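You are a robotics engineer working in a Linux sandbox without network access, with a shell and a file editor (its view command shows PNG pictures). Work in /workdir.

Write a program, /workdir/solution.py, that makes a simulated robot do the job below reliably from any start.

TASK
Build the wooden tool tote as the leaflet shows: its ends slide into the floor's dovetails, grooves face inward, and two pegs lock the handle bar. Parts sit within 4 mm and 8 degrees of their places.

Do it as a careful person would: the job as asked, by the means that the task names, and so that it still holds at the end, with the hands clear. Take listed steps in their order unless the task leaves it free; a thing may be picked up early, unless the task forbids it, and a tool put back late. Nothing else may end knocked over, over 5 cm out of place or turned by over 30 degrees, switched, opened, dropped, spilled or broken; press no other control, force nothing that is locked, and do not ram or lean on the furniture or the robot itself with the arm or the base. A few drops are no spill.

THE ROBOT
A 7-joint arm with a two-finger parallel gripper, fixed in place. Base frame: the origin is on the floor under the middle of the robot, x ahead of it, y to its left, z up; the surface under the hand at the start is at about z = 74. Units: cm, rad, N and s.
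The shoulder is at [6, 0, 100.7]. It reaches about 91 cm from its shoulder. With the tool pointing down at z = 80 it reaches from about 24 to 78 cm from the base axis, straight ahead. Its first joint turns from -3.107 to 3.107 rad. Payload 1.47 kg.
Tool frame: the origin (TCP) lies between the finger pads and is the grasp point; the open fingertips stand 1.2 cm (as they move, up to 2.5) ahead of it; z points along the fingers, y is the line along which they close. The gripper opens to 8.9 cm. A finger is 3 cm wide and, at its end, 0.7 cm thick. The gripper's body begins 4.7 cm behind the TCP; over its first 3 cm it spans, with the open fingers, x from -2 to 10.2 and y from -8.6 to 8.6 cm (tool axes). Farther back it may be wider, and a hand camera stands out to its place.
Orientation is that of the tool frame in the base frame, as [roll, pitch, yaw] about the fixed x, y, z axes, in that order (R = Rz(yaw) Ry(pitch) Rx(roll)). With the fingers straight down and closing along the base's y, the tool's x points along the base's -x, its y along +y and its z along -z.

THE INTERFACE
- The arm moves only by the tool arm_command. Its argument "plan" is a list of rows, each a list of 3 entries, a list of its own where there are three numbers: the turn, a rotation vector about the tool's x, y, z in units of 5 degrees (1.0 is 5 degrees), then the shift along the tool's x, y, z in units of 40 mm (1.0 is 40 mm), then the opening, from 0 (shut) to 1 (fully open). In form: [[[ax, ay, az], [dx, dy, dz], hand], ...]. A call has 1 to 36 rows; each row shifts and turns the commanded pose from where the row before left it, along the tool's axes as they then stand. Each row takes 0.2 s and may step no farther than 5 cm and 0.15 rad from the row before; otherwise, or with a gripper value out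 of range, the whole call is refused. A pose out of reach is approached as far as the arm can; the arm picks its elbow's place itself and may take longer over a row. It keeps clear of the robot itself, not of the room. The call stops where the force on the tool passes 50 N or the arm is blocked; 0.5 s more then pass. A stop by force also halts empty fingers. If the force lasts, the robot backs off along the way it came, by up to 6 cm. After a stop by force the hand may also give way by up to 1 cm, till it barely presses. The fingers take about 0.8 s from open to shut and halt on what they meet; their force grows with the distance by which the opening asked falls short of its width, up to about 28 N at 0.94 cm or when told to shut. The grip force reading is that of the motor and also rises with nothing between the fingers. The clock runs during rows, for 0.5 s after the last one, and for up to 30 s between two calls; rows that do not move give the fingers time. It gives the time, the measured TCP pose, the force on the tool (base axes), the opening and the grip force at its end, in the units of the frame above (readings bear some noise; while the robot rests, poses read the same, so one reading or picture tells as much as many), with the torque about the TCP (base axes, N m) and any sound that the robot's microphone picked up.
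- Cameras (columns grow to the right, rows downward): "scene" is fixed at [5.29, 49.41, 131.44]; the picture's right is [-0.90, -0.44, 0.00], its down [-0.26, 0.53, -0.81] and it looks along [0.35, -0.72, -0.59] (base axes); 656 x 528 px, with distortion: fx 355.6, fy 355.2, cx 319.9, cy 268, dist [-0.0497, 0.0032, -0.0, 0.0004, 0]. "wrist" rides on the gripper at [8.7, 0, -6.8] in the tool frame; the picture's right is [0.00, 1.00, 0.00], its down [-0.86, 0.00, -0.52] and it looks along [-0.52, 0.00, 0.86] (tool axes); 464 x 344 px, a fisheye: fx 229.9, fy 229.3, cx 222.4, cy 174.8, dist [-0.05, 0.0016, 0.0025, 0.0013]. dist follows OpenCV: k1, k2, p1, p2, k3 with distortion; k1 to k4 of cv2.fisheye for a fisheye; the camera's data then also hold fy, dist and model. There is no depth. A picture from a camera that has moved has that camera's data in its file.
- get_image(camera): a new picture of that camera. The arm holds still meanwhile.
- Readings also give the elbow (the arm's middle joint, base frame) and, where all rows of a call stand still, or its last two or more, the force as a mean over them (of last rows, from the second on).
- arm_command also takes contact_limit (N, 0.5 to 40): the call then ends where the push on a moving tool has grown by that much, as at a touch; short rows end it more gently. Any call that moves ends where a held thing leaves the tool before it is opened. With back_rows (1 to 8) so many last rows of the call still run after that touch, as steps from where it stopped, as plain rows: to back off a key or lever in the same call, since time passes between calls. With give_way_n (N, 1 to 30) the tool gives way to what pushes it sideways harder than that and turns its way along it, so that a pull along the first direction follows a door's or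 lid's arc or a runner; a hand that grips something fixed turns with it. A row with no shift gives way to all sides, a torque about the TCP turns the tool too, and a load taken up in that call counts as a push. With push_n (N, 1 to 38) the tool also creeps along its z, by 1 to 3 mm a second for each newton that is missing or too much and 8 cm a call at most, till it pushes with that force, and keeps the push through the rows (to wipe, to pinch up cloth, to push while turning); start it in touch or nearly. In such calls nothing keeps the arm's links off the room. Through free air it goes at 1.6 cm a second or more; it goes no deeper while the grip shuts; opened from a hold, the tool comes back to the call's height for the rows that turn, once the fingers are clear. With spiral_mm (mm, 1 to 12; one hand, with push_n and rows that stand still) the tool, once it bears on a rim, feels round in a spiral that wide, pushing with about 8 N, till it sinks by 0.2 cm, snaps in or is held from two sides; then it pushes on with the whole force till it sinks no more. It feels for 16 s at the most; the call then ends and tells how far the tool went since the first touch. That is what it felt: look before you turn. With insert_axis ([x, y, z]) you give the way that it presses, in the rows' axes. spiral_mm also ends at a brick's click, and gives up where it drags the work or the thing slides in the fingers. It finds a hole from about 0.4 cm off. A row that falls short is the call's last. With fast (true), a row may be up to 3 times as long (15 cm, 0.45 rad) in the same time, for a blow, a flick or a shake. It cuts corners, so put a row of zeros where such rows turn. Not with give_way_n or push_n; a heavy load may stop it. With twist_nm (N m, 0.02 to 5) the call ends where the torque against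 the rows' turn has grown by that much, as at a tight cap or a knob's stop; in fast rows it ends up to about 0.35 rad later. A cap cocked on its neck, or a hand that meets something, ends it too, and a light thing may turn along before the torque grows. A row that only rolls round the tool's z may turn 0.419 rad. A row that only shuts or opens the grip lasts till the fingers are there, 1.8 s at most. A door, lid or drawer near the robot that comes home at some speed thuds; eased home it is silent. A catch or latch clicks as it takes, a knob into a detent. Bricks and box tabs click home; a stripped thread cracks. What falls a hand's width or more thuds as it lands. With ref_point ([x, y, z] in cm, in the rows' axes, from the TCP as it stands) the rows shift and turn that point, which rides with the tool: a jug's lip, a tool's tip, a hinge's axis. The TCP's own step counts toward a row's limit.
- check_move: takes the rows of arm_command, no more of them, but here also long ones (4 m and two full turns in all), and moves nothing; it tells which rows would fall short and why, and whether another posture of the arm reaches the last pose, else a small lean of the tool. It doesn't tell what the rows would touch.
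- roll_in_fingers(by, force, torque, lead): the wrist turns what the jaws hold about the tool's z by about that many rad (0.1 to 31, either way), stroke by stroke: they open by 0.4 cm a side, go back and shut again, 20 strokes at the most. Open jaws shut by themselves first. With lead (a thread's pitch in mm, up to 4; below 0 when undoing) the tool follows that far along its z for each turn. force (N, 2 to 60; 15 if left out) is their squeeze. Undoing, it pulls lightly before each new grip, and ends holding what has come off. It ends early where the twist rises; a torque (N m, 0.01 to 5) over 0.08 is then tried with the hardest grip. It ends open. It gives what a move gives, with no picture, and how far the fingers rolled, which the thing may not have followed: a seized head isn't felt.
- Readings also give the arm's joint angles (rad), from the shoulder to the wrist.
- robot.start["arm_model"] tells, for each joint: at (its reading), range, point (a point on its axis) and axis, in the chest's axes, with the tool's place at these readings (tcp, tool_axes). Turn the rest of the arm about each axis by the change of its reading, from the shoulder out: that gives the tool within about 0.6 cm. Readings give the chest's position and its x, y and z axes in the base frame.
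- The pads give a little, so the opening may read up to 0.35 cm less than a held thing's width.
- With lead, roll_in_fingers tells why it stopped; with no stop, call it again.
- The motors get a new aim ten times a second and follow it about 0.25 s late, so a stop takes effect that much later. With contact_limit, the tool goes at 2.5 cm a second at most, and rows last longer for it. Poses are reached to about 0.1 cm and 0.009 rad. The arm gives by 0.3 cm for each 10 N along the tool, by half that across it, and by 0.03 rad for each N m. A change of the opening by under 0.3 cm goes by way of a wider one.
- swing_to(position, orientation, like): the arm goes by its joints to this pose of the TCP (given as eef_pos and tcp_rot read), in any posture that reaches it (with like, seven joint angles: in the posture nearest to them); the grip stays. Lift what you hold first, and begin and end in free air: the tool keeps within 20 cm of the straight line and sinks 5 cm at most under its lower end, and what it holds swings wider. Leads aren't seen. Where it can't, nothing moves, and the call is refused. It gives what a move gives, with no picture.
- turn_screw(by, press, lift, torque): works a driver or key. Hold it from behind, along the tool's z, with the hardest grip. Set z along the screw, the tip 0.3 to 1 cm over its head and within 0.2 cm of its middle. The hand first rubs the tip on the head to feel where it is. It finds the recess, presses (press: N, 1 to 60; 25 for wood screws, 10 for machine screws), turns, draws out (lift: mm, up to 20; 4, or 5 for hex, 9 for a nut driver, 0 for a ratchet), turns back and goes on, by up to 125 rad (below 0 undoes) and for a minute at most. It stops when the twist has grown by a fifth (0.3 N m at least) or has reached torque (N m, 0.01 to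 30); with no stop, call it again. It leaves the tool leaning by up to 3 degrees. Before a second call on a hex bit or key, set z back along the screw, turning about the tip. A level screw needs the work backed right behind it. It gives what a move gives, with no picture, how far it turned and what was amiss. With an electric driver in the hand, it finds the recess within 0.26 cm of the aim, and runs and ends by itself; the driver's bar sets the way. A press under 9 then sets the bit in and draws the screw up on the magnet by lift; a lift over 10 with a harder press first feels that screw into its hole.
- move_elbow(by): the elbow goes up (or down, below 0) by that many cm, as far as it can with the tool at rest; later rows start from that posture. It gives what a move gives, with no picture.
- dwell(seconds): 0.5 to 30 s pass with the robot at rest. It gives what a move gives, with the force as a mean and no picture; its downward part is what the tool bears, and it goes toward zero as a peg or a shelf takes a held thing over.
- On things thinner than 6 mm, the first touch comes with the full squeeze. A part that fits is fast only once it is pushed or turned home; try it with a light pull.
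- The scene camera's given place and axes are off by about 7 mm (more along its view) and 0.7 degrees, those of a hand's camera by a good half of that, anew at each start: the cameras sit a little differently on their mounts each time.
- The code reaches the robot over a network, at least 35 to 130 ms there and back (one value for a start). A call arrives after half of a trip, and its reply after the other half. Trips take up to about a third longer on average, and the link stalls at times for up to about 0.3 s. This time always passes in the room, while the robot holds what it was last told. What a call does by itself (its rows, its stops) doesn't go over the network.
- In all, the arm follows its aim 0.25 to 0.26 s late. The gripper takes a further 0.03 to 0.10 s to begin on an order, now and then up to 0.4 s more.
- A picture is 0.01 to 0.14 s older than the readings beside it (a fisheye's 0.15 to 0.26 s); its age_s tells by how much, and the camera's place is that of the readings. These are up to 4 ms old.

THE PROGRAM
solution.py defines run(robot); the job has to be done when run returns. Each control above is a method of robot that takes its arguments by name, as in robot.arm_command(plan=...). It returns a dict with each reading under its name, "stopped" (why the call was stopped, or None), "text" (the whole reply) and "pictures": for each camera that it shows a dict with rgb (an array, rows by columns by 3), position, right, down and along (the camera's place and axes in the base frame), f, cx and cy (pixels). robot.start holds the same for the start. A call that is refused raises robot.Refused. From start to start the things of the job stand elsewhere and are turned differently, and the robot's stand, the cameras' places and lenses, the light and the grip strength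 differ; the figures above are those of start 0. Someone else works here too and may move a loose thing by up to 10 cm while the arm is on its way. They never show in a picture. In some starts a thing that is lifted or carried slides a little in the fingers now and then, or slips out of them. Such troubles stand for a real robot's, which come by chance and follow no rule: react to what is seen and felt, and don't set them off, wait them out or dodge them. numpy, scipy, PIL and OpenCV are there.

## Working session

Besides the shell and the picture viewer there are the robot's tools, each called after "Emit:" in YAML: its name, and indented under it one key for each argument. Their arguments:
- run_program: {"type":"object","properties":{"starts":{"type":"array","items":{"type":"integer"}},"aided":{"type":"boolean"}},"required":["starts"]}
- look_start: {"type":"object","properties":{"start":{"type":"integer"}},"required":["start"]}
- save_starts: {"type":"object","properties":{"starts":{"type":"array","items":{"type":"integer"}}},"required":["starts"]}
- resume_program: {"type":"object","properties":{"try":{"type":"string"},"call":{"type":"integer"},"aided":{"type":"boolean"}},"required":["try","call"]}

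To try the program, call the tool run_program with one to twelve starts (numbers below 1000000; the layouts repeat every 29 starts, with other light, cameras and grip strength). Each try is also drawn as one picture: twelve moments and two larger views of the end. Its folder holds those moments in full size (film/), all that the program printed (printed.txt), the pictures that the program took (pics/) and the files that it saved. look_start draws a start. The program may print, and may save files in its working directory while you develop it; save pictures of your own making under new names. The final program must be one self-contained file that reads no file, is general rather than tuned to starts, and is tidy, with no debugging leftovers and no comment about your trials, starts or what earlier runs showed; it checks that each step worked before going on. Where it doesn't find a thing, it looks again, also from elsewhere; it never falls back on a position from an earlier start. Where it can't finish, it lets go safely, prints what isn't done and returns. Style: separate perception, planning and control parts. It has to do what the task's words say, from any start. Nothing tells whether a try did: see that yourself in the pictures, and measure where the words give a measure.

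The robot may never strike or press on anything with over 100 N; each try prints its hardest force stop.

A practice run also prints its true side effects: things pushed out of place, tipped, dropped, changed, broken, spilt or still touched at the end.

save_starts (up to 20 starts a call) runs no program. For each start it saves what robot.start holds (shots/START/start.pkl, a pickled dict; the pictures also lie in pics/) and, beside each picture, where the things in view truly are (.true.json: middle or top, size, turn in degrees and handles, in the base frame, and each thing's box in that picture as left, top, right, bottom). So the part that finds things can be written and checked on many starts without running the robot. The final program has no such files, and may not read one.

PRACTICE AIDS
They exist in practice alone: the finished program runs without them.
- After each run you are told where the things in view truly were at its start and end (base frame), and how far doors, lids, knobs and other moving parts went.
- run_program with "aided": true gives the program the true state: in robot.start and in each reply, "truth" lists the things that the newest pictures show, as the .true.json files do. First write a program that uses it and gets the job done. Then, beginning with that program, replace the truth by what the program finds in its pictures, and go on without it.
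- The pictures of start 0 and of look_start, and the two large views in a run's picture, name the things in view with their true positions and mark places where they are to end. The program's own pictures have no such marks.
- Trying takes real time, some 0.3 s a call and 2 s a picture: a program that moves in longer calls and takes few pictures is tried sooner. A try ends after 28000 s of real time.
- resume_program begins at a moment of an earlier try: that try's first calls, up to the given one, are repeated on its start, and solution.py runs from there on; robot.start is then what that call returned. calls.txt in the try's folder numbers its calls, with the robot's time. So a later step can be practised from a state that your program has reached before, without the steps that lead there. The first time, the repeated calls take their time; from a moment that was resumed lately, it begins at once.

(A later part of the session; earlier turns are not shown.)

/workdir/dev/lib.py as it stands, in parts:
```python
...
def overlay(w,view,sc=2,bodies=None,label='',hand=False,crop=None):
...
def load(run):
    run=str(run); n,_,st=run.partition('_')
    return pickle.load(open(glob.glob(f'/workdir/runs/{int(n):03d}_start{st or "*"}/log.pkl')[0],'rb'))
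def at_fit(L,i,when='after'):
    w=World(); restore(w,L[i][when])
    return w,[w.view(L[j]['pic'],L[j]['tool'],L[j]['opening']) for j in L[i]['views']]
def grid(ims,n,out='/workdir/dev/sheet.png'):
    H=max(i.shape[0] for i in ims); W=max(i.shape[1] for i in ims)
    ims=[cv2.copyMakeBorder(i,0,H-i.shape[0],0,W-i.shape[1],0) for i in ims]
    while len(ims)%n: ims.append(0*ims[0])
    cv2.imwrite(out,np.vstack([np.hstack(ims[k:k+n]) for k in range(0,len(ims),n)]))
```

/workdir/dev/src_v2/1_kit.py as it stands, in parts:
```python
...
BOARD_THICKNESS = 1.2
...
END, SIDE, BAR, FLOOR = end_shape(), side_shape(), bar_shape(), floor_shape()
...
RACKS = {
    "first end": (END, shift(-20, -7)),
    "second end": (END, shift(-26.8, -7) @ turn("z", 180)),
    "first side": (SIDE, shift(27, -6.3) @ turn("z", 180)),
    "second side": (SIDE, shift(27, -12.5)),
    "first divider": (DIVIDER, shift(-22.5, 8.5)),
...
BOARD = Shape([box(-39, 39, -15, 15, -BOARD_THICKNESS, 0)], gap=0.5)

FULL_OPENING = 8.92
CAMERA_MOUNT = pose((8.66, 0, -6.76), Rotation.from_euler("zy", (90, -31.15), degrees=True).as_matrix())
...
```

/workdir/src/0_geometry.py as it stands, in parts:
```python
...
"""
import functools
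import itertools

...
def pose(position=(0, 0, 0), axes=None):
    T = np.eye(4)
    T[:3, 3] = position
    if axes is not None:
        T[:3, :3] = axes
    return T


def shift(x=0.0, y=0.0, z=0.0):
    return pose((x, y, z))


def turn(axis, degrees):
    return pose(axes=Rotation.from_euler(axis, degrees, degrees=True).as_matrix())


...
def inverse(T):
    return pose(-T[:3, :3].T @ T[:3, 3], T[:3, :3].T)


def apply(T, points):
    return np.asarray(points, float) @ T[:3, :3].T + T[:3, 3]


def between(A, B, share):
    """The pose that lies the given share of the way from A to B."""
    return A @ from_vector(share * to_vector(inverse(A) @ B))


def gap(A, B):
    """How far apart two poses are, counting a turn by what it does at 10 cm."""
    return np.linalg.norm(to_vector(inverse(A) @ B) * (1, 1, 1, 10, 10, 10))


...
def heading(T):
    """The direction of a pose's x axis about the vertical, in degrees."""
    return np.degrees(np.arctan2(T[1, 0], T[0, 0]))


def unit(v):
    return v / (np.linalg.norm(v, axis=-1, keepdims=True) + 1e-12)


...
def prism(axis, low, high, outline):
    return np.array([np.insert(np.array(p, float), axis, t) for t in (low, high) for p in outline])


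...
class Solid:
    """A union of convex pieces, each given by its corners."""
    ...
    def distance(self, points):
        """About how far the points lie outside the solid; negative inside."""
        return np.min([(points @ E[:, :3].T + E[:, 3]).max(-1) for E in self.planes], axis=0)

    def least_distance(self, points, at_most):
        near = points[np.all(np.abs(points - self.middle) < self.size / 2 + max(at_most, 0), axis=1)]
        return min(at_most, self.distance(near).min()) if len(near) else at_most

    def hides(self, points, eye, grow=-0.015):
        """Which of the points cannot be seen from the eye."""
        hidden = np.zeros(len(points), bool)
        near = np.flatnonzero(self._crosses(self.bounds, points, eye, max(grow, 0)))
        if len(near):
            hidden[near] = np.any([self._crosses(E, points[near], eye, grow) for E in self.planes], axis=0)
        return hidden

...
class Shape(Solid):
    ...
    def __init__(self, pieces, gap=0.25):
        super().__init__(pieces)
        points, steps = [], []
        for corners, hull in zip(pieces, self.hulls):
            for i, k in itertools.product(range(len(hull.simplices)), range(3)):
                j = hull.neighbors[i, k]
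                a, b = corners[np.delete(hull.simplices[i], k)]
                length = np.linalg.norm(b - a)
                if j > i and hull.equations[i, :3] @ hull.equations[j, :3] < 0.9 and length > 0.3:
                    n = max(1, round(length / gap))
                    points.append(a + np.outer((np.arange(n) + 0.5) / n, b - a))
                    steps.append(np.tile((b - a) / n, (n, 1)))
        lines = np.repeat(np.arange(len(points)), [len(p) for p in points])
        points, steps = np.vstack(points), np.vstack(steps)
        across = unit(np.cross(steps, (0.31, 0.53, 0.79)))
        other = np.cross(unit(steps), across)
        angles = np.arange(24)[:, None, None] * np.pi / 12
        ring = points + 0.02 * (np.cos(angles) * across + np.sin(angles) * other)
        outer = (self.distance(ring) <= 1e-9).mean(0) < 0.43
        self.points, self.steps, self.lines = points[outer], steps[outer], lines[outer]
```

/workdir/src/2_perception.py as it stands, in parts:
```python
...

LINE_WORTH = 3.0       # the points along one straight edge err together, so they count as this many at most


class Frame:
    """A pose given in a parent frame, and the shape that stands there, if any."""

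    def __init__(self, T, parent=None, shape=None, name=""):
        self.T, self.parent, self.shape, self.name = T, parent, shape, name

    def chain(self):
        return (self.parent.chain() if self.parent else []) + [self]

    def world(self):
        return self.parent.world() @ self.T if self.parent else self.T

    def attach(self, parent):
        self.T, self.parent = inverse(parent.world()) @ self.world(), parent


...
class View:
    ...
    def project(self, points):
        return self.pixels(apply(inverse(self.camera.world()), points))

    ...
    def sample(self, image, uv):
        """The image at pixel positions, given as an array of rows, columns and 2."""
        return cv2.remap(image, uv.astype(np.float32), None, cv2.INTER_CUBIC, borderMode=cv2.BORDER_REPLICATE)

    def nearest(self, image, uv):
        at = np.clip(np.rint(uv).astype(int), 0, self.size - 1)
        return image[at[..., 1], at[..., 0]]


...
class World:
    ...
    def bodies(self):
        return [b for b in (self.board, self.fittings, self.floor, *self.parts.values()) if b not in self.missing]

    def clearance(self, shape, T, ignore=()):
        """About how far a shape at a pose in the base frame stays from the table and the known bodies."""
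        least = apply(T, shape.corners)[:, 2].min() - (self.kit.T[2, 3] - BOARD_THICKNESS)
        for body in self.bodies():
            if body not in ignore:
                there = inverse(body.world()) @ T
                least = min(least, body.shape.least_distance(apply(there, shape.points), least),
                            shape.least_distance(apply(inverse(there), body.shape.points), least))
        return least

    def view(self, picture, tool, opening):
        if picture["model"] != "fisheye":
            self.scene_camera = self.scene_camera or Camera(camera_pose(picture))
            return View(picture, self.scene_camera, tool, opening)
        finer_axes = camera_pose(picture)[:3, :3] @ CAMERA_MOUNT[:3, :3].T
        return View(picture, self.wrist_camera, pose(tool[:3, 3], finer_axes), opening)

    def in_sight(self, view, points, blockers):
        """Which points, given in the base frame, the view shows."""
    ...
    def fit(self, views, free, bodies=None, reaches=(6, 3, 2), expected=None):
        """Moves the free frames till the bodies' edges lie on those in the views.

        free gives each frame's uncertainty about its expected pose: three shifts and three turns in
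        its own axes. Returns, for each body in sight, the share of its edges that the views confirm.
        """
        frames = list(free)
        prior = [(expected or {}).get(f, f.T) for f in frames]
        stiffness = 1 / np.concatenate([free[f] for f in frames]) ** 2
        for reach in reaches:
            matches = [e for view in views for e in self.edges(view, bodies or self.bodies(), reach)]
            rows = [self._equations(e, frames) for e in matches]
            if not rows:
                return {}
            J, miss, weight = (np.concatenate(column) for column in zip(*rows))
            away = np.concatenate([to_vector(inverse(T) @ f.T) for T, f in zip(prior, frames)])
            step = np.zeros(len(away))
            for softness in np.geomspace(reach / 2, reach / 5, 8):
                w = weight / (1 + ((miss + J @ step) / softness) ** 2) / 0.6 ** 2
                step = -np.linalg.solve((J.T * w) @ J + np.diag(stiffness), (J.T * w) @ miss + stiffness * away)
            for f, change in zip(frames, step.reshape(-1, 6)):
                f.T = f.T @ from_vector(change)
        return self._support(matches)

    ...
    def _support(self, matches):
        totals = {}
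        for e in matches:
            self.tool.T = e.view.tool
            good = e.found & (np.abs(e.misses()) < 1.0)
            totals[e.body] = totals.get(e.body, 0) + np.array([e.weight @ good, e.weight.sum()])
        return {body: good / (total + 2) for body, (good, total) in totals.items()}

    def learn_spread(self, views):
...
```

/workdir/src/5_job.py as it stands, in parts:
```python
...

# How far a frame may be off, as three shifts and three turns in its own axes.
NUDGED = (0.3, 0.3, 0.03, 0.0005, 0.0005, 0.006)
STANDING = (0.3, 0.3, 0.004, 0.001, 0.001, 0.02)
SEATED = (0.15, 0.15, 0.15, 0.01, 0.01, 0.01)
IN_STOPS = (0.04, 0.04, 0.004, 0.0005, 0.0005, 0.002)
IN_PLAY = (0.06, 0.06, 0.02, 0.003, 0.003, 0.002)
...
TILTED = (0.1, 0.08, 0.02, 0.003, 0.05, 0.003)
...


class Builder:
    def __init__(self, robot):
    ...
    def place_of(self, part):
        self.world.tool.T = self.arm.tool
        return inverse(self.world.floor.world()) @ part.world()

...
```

View /workdir/dev/sheet.png

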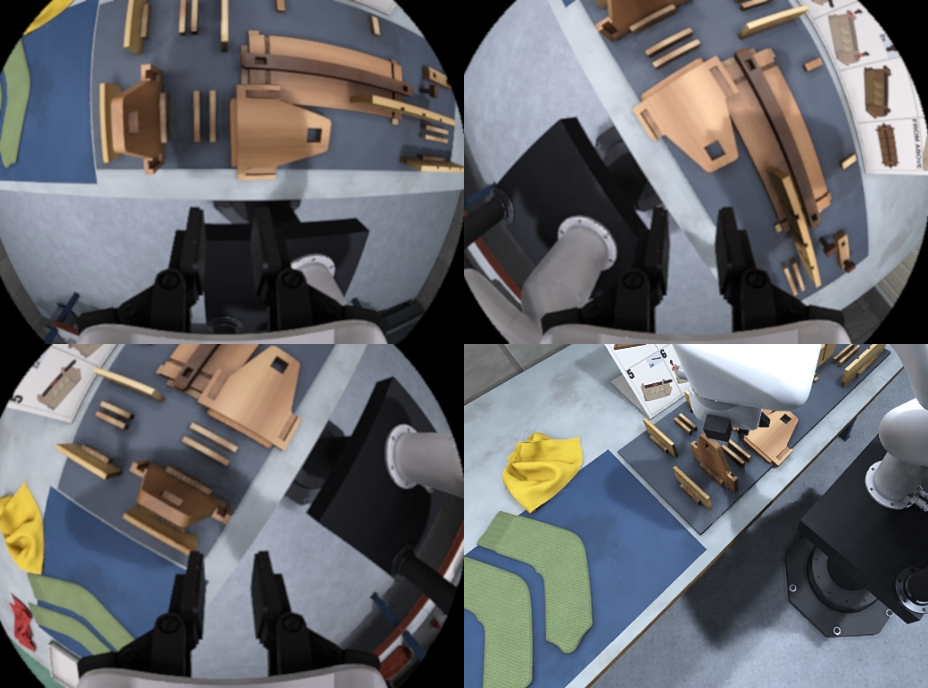

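```bash
cd /workdir && python3 - <<'EOF'
s=open('src/0_geometry.py').read()
s=s.replace("""    def least_distance(self, points, at_most):
        near = points[np.all(np.abs(points - self.middle) < self.size / 2 + max(at_most, 0), axis=1)]
        return min(at_most, self.distance(near).min()) if len(near) else at_most
""",'''    def surface(self, count):
        """About so many points spread over the outside, and the normals there, as long as each point's area."""
        triangles = np.vstack([p[h.simplices] for p, h in zip(self.pieces, self.hulls)])
        normals = np.vstack([h.equations[:, :3] for h in self.hulls])
        sides = triangles[:, 1:] - triangles[:, :1]
        areas = np.cumsum(np.linalg.norm(np.cross(sides[:, 0], sides[:, 1]), axis=1) / 2)
        k = np.arange(count) + 0.5
        which = np.searchsorted(areas, k / count * areas[-1])
        spot = np.outer(k, (0.7549, 0.5698)) % 1
        spot = np.where(spot.sum(1, keepdims=True) > 1, 1 - spot, spot)
        points = triangles[which, 0] + np.einsum("nk,nkd->nd", spot, sides[which])
        outer = self.distance(points + 0.02 * normals[which]) > 0
        return points[outer], normals[which][outer] * areas[-1] / count
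''')
s=s.replace('''def apply(T, points):
    return np.asarray(points, float) @ T[:3, :3].T + T[:3, 3]
''','''def apply(T, points):
    """Moves points by a pose, or by each of a stack of poses."""
    origin = T[:3, 3] if T.ndim == 2 else T[:, None, :3, 3]
    return np.asarray(points, float) @ np.swapaxes(T[..., :3, :3], -1, -2) + origin


def poses(positions, rotations):
    """A stack of poses."""
    T = np.tile(np.eye(4), (len(positions), 1, 1))
    T[:, :3, 3], T[:, :3, :3] = positions, rotations.as_matrix()
    return T
''')
s=s.replace("""self.points, self.steps, self.lines = points[outer], steps[outer], lines[outer]
""",'''self.points, self.steps, self.lines = points[outer], steps[outer], lines[outer]
        self.skin = np.vstack([self.corners, self.points[::max(1, round(0.75 / gap))], self.surface(400)[0]])

    def turned(self, axis, degrees):
        """The motion that turns the shape about its middle."""
        return shift(*self.middle) @ turn(axis, degrees) @ shift(*-self.middle)


class Room:
    """How far the places around the board lie from the table and from the given solids, up to 3 cm."""
    LOW, HIGH, CELL, RANGE = np.array([-54.0, -32.0, -3.0]), np.array([54.0, 32.0, 32.0]), 0.5, 3.0

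    def __init__(self, table_z, solids):
        axes = [np.arange(a, b + 0.01, self.CELL, dtype=np.float32) for a, b in zip(self.LOW, self.HIGH)]
        self.field = np.tile(np.minimum(axes[2] - table_z, self.RANGE), (len(axes[0]), len(axes[1]), 1))
        for solid, T in solids:
            for corners, planes in zip(solid.pieces, solid.planes):
                corners, planes = apply(T, corners), (planes @ inverse(T)).astype(np.float32)
                block = tuple(slice(*np.searchsorted(axis, (low - self.RANGE, high + self.RANGE)))
                              for axis, low, high in zip(axes, corners.min(0), corners.max(0)))
                x, y, z = np.ix_(*(axis[part] for axis, part in zip(axes, block)))
                outside = functools.reduce(np.maximum, (a * x + b * y + (c * z + d) for a, b, c, d in planes))
                self.field[block] = np.minimum(self.field[block], outside)

    def clearance(self, T, points, order=1):
        """The least distance of the points when they are moved by a pose, or by each of a stack of poses."""
        cells = np.moveaxis((apply(T, points) - self.LOW) / self.CELL, -1, 0)
        return ndimage.map_coordinates(self.field, cells, order=order, mode="nearest").min(-1)
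''')
open('src/0_geometry.py','w').write(s)

s=open('src/1_kit.py').read()
s=s.replace("""FULL_OPENING =""","""LEAFLET_SPACE = Solid([prism(0, -38, 38, [(16.6, -BOARD_THICKNESS), (30, 25), (45, 25), (45, -BOARD_THICKNESS)])])

FULL_OPENING =""")
open('src/1_kit.py','w').write(s)

s=open('src/2_perception.py').read()
a=s.index("    def clearance(self"); b=s.index("    def view(self")
s=s[:a]+'''    def place_of(self, frame):
        """A frame's pose on the board."""
        return inverse(self.kit.T) @ frame.world()

    def room(self, without):
        """The free space that is left by the leaflet and by all known bodies but one."""
        solids = [(body.shape, self.place_of(body)) for body in self.bodies() if body is not without]
        return Room(-BOARD_THICKNESS, solids + [(LEAFLET_SPACE, pose())])

'''+s[b:]
s=s.replace('''        return {body: good / (total + 2) for body, (good, total) in totals.items()}
''','''        return {body: Support(good / (total + 2), 2 * good - total) for body, (good, total) in totals.items()}
''')
s=s.replace('''        its own axes. Returns, for each body in sight, the share of its edges that the views confirm.
''','''        its own axes. Returns the support that the views give to each body.
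''')
s=s.replace('''            if not rows:
                return {}
''','''            if not rows:
                break
''')
s=s.replace('''        return {body: Support(good / (total + 2), 2 * good - total) for body, (good, total) in totals.items()}
''','''        support = {body: Support(good / (total + 2), good - 2 * (total - good)) for body, (good, total) in totals.items()}
        return collections.defaultdict(lambda: Support(0.0, 0.0), support)
''')
s=s.replace('''class Frame:''','''# The share of a body's edges that pictures confirm, and the amount confirmed less twice the amount denied.
Support = collections.namedtuple("Support", "share balance")


class Frame:''',1)
s=s.rstrip()+'''


class Search:
    """Finds a missing part, however it lies, from the wood in wrist views that no known body explains."""
    CORNER, PIXEL, SIZE = np.array([-62.0, -38.0]), 0.25, np.array([496, 304])

    def __init__(self, world, part, views):
        self.world, self.part, self.views = world, part, views
        self.room = world.room(part)
        self.random = np.random.default_rng(len(views))
        self.points, self.normals = part.shape.surface(130)
        self.evidence = [self._evidence(view) for view in views if view.fisheye]

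    def _evidence(self, view):
        """The eye, and a map of the board's plane as seen from it: 1 for new wood, -1 for none, 0 if unknown."""
        world = self.world
        plane = np.moveaxis(np.indices(self.SIZE), 0, -1).reshape(-1, 2) * self.PIXEL + self.CORNER
        plane = np.c_[plane, np.zeros(len(plane))]
        points = apply(world.kit.T, plane)
        seen = world.in_sight(view, points, [body for body in world.bodies() if body is not world.board])
        eye = world.place_of(view.camera)[:3, 3]
        known = np.zeros(len(plane), bool)
        known[seen] = ~LEAFLET_SPACE.hides(plane[seen], eye)
        known = ndimage.binary_erosion(known.reshape(self.SIZE))
        return eye, (2 * view.nearest(view.woodness, view.project(points)).reshape(self.SIZE) - 1) * known

    def _gains(self, points):
        for eye, evidence in self.evidence:
            rays = points - eye
            spots = eye[:2] + rays[..., :2] * eye[2] / np.maximum(-rays[..., 2:], 1)
            cells = np.clip(((spots - self.CORNER) / self.PIXEL + 0.5).astype(int), 0, self.SIZE - 1)
            yield unit(rays), evidence[cells[..., 0], cells[..., 1]]

    def _scores(self, T):
        """How much new wood the part would cover at each pose, less a fine if it floats or sinks into things."""
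        normals = self.normals @ T[:, :3, :3].transpose(0, 2, 1)
        covered = sum((gain * np.maximum(-(rays * normals).sum(-1), 0)).sum(1)
                      for rays, gain in self._gains(apply(T, self.points)))
        off = np.abs(self.room.clearance(T, np.vstack([self.points[::2], self.part.shape.corners]), order=0))
        return covered / len(self.evidence) / np.linalg.norm(self.normals, axis=1).sum() - 0.03 * np.maximum(off - 0.3, 0)

    def _guesses(self, count):
        """Poses that put the part where several views show new wood, most of them with a face level."""
        cells = np.mgrid[-44:44:0.7, -21:19:0.7, 0.3:15:0.7].reshape(3, -1).T
        odds = np.exp(1.5 * sum(gain for _, gain in self._gains(cells))) * (self.room.clearance(pose(), cells[:, None], 0) > 0)
        odds = np.maximum(odds - 2, 1e-9)
        spots = cells[self.random.choice(len(cells), count, p=odds / odds.sum())]
        tilt = self.random.normal(size=(count, 3)) * self.random.choice((0, 0.1, 0.5), (count, 1))
        rotations = (Rotation.from_rotvec(np.outer(self.random.uniform(0, 2 * np.pi, count), (0, 0, 1)))
                     * Rotation.from_rotvec(tilt) * Rotation.create_group("O")[self.random.integers(24, size=count)])
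        return poses(spots - rotations.apply(self.points[self.random.integers(len(self.points), size=count)]), rotations)

    def _climb(self, T, tries=40):
        """Improves each pose by ever smaller random steps."""
        middle = self.part.shape.middle
        for size in np.geomspace(1, 0.06, 22):
            steps = self.random.normal(size=(len(T) * tries, 6)) * size * (self.random.random((len(T) * tries, 6)) < 0.5)
            steps[::tries] = 0
            moves = poses(steps[:, :3], Rotation.from_rotvec(steps[:, 3:] * 2.5 / self.part.shape.size.max()))
            trials = np.repeat(T, tries, axis=0) @ shift(*middle) @ moves @ shift(*-middle)
            scores = self._scores(trials).reshape(len(T), tries)
            T = trials[np.arange(len(T)) * tries + scores.argmax(1)]
        return T[np.argsort(-scores.max(1))]

    def _candidates(self):
        shape, guesses = self.part.shape, self._guesses(24000)
        scores = np.concatenate([self._scores(batch) for batch in np.split(guesses, 12)])
        flips = [pose()] + [shape.turned(axis, 180) for axis in "xyz"]
        found = []
        for T in self._climb(guesses[np.argsort(-scores)[:50]]):
            if len(found) < 16 and all(gap(T, other) > 1.5 for other in found):
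                found += [T @ flip for flip in flips]
        return found + [T @ shape.turned("x", 90) for T in found[::4] if shape is BAR]

    def run(self, hints):
        """Matches edges from the likeliest poses and from the hints; keeps the best and tells if it convinces."""
        world, part = self.world, self.part
        part.parent = world.kit
        world.missing.discard(part)
        results = []
        for part.T in self._candidates() + hints:
            support = world.fit(self.views, {part: ANYHOW}, [part], (9, 5, 3, 2))[part]
            resting = abs(self.room.clearance(part.T, part.shape.skin)) < 0.35
            results.append((resting, support.balance, support.share, part.T))
        resting, balance, share, part.T = max(results, key=lambda result: result[:2])
        if not (resting and share > 0.7 and balance > 8):
            world.missing.add(part)
        return part not in world.missing
'''
s=s.replace('''LINE_WORTH =''','''# How far a frame may be off, as three shifts and three turns in its own axes.
ANYHOW = (0.7, 0.7, 0.7, 0.1, 0.1, 0.1)
NUDGED = (0.3, 0.3, 0.03, 0.0005, 0.0005, 0.006)
STANDING = (0.3, 0.3, 0.004, 0.001, 0.001, 0.02)
SEATED = (0.15, 0.15, 0.15, 0.01, 0.01, 0.01)
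TILTED = (0.1, 0.08, 0.02, 0.003, 0.05, 0.003)
IN_STOPS = (0.04, 0.04, 0.004, 0.0005, 0.0005, 0.002)
IN_PLAY = (0.06, 0.06, 0.02, 0.003, 0.003, 0.002)
HELD_FAST = (0.03, 0.03, 0.02, 0.002, 0.002, 0.002)
SLID = (0.2, 0.03, 0.6, 0.002, 0.06, 0.002)

LINE_WORTH =''',1)
open('src/2_perception.py','w').write(s)
s=open('src/0_geometry.py').read()
s=s.replace("import functools\n","import collections\nimport functools\n")
open('src/0_geometry.py','w').write(s)
EOF
cd dev && cat > t_search.py <<'EOF'
from lib import *
import sys
L=load(15); got={}; ims=[]
for i,name in ((27,'first peg'),(34,'first divider'),(41,'first side'),(48,'handle bar'),(55,'first end')):
    w,V=at_fit(L,i)
    for n,T in got.items(): w.parts[n].T=T; w.parts[n].parent=w.kit; w.missing.discard(w.parts[n])
    p=w.parts[name]; t=time.time()
    S=Search(w,p,V); t1=time.time(); ok=S.run([]); got[name]=p.T
    s=w.fit(V,{p:ANYHOW},[p],(2,))[p]
    print(name,ok,apply(p.world(),p.shape.middle),p.T[2,:3],heading(p.world()),s,'%.1f %.1f'%(t1-t,time.time()-t1), S._scores(p.T[None]), S.room.clearance(p.T,p.shape.skin))
    ims.append(overlay(w,V[0],1,[p]))
ims.append(np.dstack([((S.evidence[0][1].T[::-1]+1)*127).astype(np.uint8)]*3))
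grid(ims,3)
EOF
python3 t_search.py
```

```text
first peg False [61.195 39.797 79.249] [-0.186  0.976  0.111] -129.6152504755003 Support(share=np.float64(0.23540817492756966), balance=np.float64(-10.15300798317519)) 0.4 3.1 [0.086] 0.35803965
first divider False [62.592 44.528 80.739] [ 0.898  0.278 -0.34 ] -119.29428221433679 Support(share=np.float64(0.18011723965531287), balance=np.float64(-35.438365392236264)) 0.5 3.0 [0.167] -0.024514094
first side False [55.147 18.119 82.239] [ 0.383 -0.754  0.534] 34.49259119976224 Support(share=np.float64(0.3576692959740066), balance=np.float64(-164.24073153219373)) 0.4 2.6 [0.041] -0.28025007
handle bar False [ 39.991 -14.58   75.952] [ 0.072 -0.628  0.775] 88.99786016570431 Support(share=np.float64(0.6711852017576765), balance=np.float64(6.839755122996479)) 0.5 4.1 [0.084] -0.6080837
first end True [35.183  9.271 76.898] [-0.984  0.178 -0.001] 1.915959370387583 Support(share=np.float64(0.9579086516396651), balance=np.float64(344.4801226684094)) 0.3 3.5 [0.318] 0.016914587
```

View /workdir/dev/sheet.png

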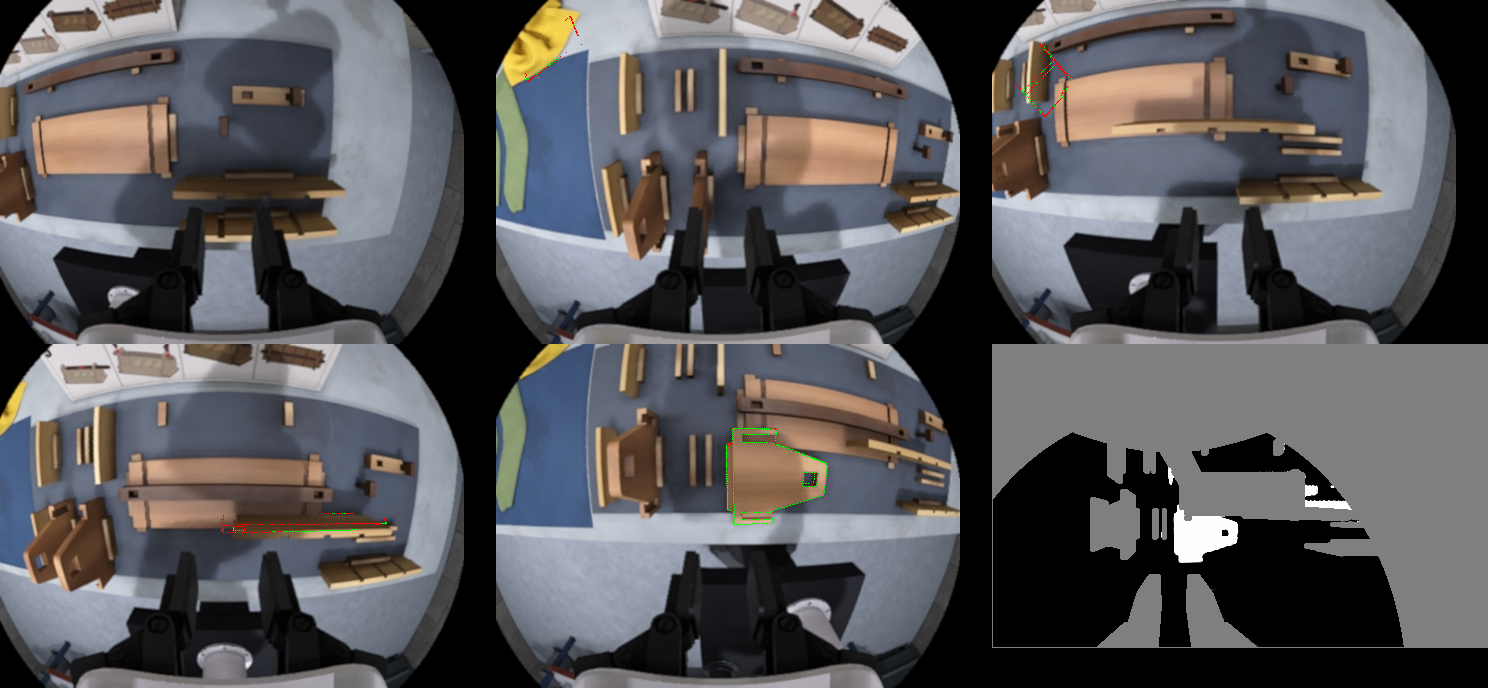

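```bash
cd /workdir && python3 - <<'EOF'
s=open('src/0_geometry.py').read()
s=s.replace("        points, steps = [], []\n","        points, steps, faces = [], [], []\n")
s=s.replace("""                    steps.append(np.tile((b - a) / n, (n, 1)))
""","""                    steps.append(np.tile((b - a) / n, (n, 1)))
                    faces.append(np.tile(hull.equations[[i, j], :3], (n, 1, 1)))
""")
s=s.replace("""lines[outer]
        self.skin""","""lines[outer]
        self.faces = np.vstack(faces)[outer]
        self.skin""")
s=s.rstrip()+'''

    def lowered(self, T, points):
        """The stack of poses, each let down from above till one of the points meets something."""
        tops = np.where(self.field < 0.1, self.axes[2], self.LOW[2]).max(2)
        moved = apply(T, points)
        cells = np.moveaxis((moved[..., :2] - self.LOW[:2]) / self.CELL, -1, 0)
        T = T.copy()
        T[:, 2, 3] += (ndimage.map_coordinates(tops, cells, order=0, mode="nearest") - moved[..., 2]).max(1)
        return T
'''
s=s.replace("        axes = [np.arange(a, b + 0.01","        self.axes = axes = [np.arange(a, b + 0.01")
open('src/0_geometry.py','w').write(s+"\n")

s=open('src/2_perception.py').read()
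a=s.index("class Search:")
s=s[:a]+'''class Clues:
    """What a view shows that no known body explains, mapped onto the board's plane as seen from the camera."""
    CORNER, PIXEL, SIZE, BINS = np.array([-56.0, -34.0]), 0.2, np.array([560, 340]), 8

    def __init__(self, world, view):
        plane = np.moveaxis(np.indices(self.SIZE), 0, -1) * self.PIXEL + self.CORNER
        plane = np.dstack([plane, np.zeros(self.SIZE)])
        rays = apply(world.kit.T, plane.reshape(-1, 3))

        def mask(index):
            return ndimage.binary_erosion(np.isin(np.arange(len(rays)), index).reshape(self.SIZE))

        in_view = mask(world.in_sight(view, rays, []))
        bare = mask(world.in_sight(view, rays, [body for body in world.bodies() if body is not world.board]))
        self.eye = world.place_of(view.camera)[:3, 3]
        uv = view.project(rays).reshape(*self.SIZE, 2)
        wood = 2 * view.nearest(view.woodness, uv) - 1
        self.wood = bare * np.where(BOARD.distance(plane) < 2, wood, np.minimum(wood, 0))

        tone = view.sample(view.tone, uv)
        du, dv = (cv2.Sobel(tone, cv2.CV_32F, *order) / 4 for order in ((0, 1), (1, 0)))
        strength = np.minimum(np.sqrt((du ** 2 + dv ** 2).sum(2)) / 40, 1)
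        direction = np.arctan2(2 * (du * dv).sum(2), (du ** 2 - dv ** 2).sum(2)) / 2 + np.pi / 2
        known = np.zeros((self.BINS, *self.SIZE), bool)
        for body in world.bodies():
            index = world.in_sight(view, apply(body.world(), body.shape.points), world.bodies())
            T, points, steps = world.place_of(body), body.shape.points[index], body.shape.steps[index]
            known[self._edge_cells(apply(T, points), apply(T, points + steps))] = True
        known = ndimage.maximum_filter(known, (3, 4, 4), mode="wrap")
        self.edges = np.array([strength * np.maximum(np.cos(2 * (direction - k * np.pi / self.BINS)), 0) ** 3
                               for k in range(self.BINS)]) * ~known
        self.edges = (ndimage.gaussian_filter(self.edges, (0, 0.8, 0.8)) - 0.15) * in_view * ~known

    def _spots(self, points):
        rays = points - self.eye
        return (self.eye[:2] + rays[..., :2] * self.eye[2] / np.maximum(-rays[..., 2:], 1) - self.CORNER) / self.PIXEL

    def _cells(self, spots):
        return tuple(np.moveaxis(np.clip((spots + 0.5).astype(int), 0, self.SIZE - 1), -1, 0))

    def _edge_cells(self, points, next_points):
        spots = self._spots(points)
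        step = self._spots(next_points) - spots
        bins = np.rint(np.arctan2(step[..., 1], step[..., 0]) * self.BINS / np.pi).astype(int) % self.BINS
        return (bins, *self._cells(spots))

    def wood_at(self, points):
        """1 where the view shows new wood, -1 where it shows none, 0 where it cannot tell."""
        return self.wood[self._cells(self._spots(points))]

    def scores(self, T, shape, surface):
        """How much of the new wood and the new edges a shape would account for at each of the poses."""
        eye = np.einsum("nji,nj->ni", T[:, :3, :3], self.eye - T[:, :3, 3])
        points, normals = surface
        area = np.maximum((unit(eye[:, None] - points) * normals).sum(-1), 0) / np.linalg.norm(normals, axis=1).sum()
        some = slice(None, None, max(1, len(shape.points) // 90))
        ends = shape.points[some], shape.points[some] + shape.steps[some]
        facing = np.einsum("npd,pfd->npf", eye[:, None] - ends[0], shape.faces[some]).max(-1) > 0
        edges = self.edges[self._edge_cells(apply(T, ends[0]), apply(T, ends[1]))]
        return (self.wood_at(apply(T, points)) * area).sum(1) + (edges * facing).mean(1)


class Search:
    """Finds a missing part however it lies, given views and some poses that it had lately."""

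    def __init__(self, world, part, views, trail):
        self.world, self.part, self.views, self.trail = world, part, views, np.array(trail)
        self.room = world.room(part)
        self.random = np.random.default_rng(len(views))
        self.surface = part.shape.surface(100)
        self.hull = np.vstack([self.surface[0], part.shape.corners[::3]])
        self.clues = [Clues(world, view) for view in views if view.fisheye]

    def _scores(self, T):
        afloat_or_sunk = np.maximum(np.abs(self.room.clearance(T, self.hull, order=0)) - 0.3, 0)
        return np.mean([c.scores(T, self.part.shape, self.surface) for c in self.clues], axis=0) - 0.04 * afloat_or_sunk

    def _guesses(self, count):
        """Resting poses at new wood or near the trail, turned as on the trail or with some face about level."""
        random, shape = self.random, self.part.shape
        cells = np.mgrid[-40:40:0.7, -19:17:0.7, 0.3:12:0.7].reshape(3, -1).T
        odds = np.maximum(sum(c.wood_at(cells) for c in self.clues) - 1, 1e-6) ** 2
        at_wood = cells[random.choice(len(cells), count, p=odds / odds.sum())]
        trail = self.trail[random.integers(len(self.trail), size=count)]
        near_trail = apply(trail, [shape.middle])[:, 0] + random.normal(size=(count, 3)) * random.choice((1, 4), (count, 1))
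        level = (Rotation.from_rotvec(np.outer(random.uniform(0, 2 * np.pi, count), (0, 0, 1)))
                 * Rotation.create_group("O")[random.integers(24, size=count)])
        kept, from_wood = random.random((2, count, 1)) < np.array([0.3, 0.5])[:, None, None]
        rotations = Rotation.from_quat(np.where(kept, Rotation.from_matrix(trail[:, :3, :3]).as_quat(), level.as_quat()))
        rotations = Rotation.from_rotvec(random.normal(size=(count, 3)) * random.choice((0.01, 0.1, 0.5), (count, 1))) * rotations
        anchors = np.where(from_wood, self.hull[random.integers(len(self.hull), size=count)], shape.middle)
        return self.room.lowered(poses(np.where(from_wood, at_wood, near_trail) - rotations.apply(anchors), rotations), self.hull)

    def _climb(self, T, tries=30):
        """Improves each pose by ever smaller random steps; returns them with the best first."""
        shape, count = self.part.shape, len(T) * tries
        for size in np.geomspace(1, 0.06, 22):
            steps = self.random.normal(size=(count, 6)) * size * (self.random.random((count, 6)) < 0.5)
            steps[::tries] = 0
            moves = poses(steps[:, :3], Rotation.from_rotvec(steps[:, 3:] * 2.5 / shape.size.max()))
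            trials = np.repeat(T, tries, axis=0) @ shift(*shape.middle) @ moves @ shift(*-shape.middle)
            scores = self._scores(trials).reshape(len(T), tries)
            T = trials[np.arange(len(T)) * tries + scores.argmax(1)]
        return T[np.argsort(-scores.max(1))]

    def _candidates(self):
        shape, guesses = self.part.shape, self._guesses(40000)
        scores = np.concatenate([self._scores(batch) for batch in np.split(guesses, 40)])
        flips = [pose()] + [shape.turned(axis, 180) for axis in "xyz"]
        found = []
        for T in self._climb(guesses[np.argsort(-scores)[:60]]):
            if len(found) < 20 and all(gap(T, other) > 1.5 for other in found):
                found += [T @ flip for flip in flips]
        return found + [T @ shape.turned("x", 90) for T in found[::4] if shape is BAR]

    def run(self, likely):
        """Matches edges from the best candidates and the likely poses; keeps the best and tells if it convinces."""
        world, part = self.world, self.part
        part.parent = world.kit
        world.missing.discard(part)
        results = []
        for part.T in self._candidates() + likely:
            support = world.fit(self.views, {part: ANYHOW}, [part], (7, 4, 3, 2))[part]
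            resting = abs(self.room.clearance(part.T, part.shape.skin)) < 0.35
            results.append((resting, support.balance, support.share, part.T))
        resting, balance, share, part.T = max(results, key=lambda result: result[:2])
        if not (resting and share > 0.7 and balance > 8):
            world.missing.add(part)
        return part not in world.missing
'''
open('src/2_perception.py','w').write(s)
EOF
cd dev && cat > t_search.py <<'EOF'
from lib import *
import sys
L=load(15); got={}; ims=[]
for i,name in ((27,'first peg'),(34,'first divider'),(41,'first side'),(48,'handle bar'),(55,'first end')):
    w,V=at_fit(L,i)
    for n,T in got.items(): w.parts[n].T=T; w.parts[n].parent=w.kit; w.missing.discard(w.parts[n])
    p=w.parts[name]; t=time.time(); T0=p.T@turn('z',float(sys.argv[1]))
    S=Search(w,p,V,[between(RACKS[name][1],T0,s) for s in np.linspace(0.5,1.3,9)]); t1=time.time(); ok=S.run([]); got[name]=p.T
    s=w.fit(V,{p:ANYHOW},[p],(2,))[p]
    print(name,ok,apply(p.world(),p.shape.middle),p.T[2,:3],'%.0f %.2f %.0f'%(heading(p.world()),*s),'%.1f %.1f'%(t1-t,time.time()-t1), S._scores(p.T[None]), S.room.clearance(p.T,p.shape.skin))
    ims.append(overlay(w,V[0],1,[p]))
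    if name=='handle bar': E=S.clues[0].edges.max(0)
ims.append(np.dstack([np.clip((E.T[::-1]+.2)*250,0,255).astype(np.uint8)]*3)[:,50:514])
grid(ims,3)
EOF
python3 t_search.py 0 > /tmp/a.txt & python3 t_search.py 70; wait; cat /tmp/a.txt
```

```text
first peg True [ 46.344 -21.866  77.823] [0.007 0.    1.   ] -89 0.92 40 2.5 12.5 [0.173] 0.046723813
first divider True [52.419 17.404 77.978] [ 0.001 -0.007 -1.   ] 90 0.98 132 5.0 10.2 [0.439] -0.15520073
first side True [ 41.121 -12.297  80.684] [ 0.001 -0.002  1.   ] 90 0.92 221 4.2 9.3 [0.307] 0.005569958
handle bar True [44.904 -0.028 78.044] [ 0.002  0.094 -0.996] -90 0.83 187 1.6 10.9 [0.184] -0.14075723
first end True [35.183  9.269 76.883] [-0.985  0.175 -0.001] 2 0.95 343 3.2 9.3 [0.603] 0.021683877
first peg True [ 46.351 -21.867  77.822] [-0.011 -0.013  1.   ] 94 0.91 38 2.5 12.4 [0.176] 0.03831828
first divider True [52.419 17.397 77.977] [-0.001  0.004  1.   ] 90 0.98 132 4.8 8.7 [0.419] -0.13851662
first side True [ 41.313 -12.3    80.678] [ 0.003 -0.054  0.999] 90 0.83 176 1.5 9.4 [0.205] -0.022256741
handle bar True [44.904 -0.029 78.043] [ 0.002  0.094 -0.996] -90 0.83 185 3.8 10.5 [0.184] -0.13749626
first end True [35.184  9.268 76.886] [-0.985  0.175 -0.001] 2 0.95 340 1.3 10.0 [0.603] 0.024678545
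```

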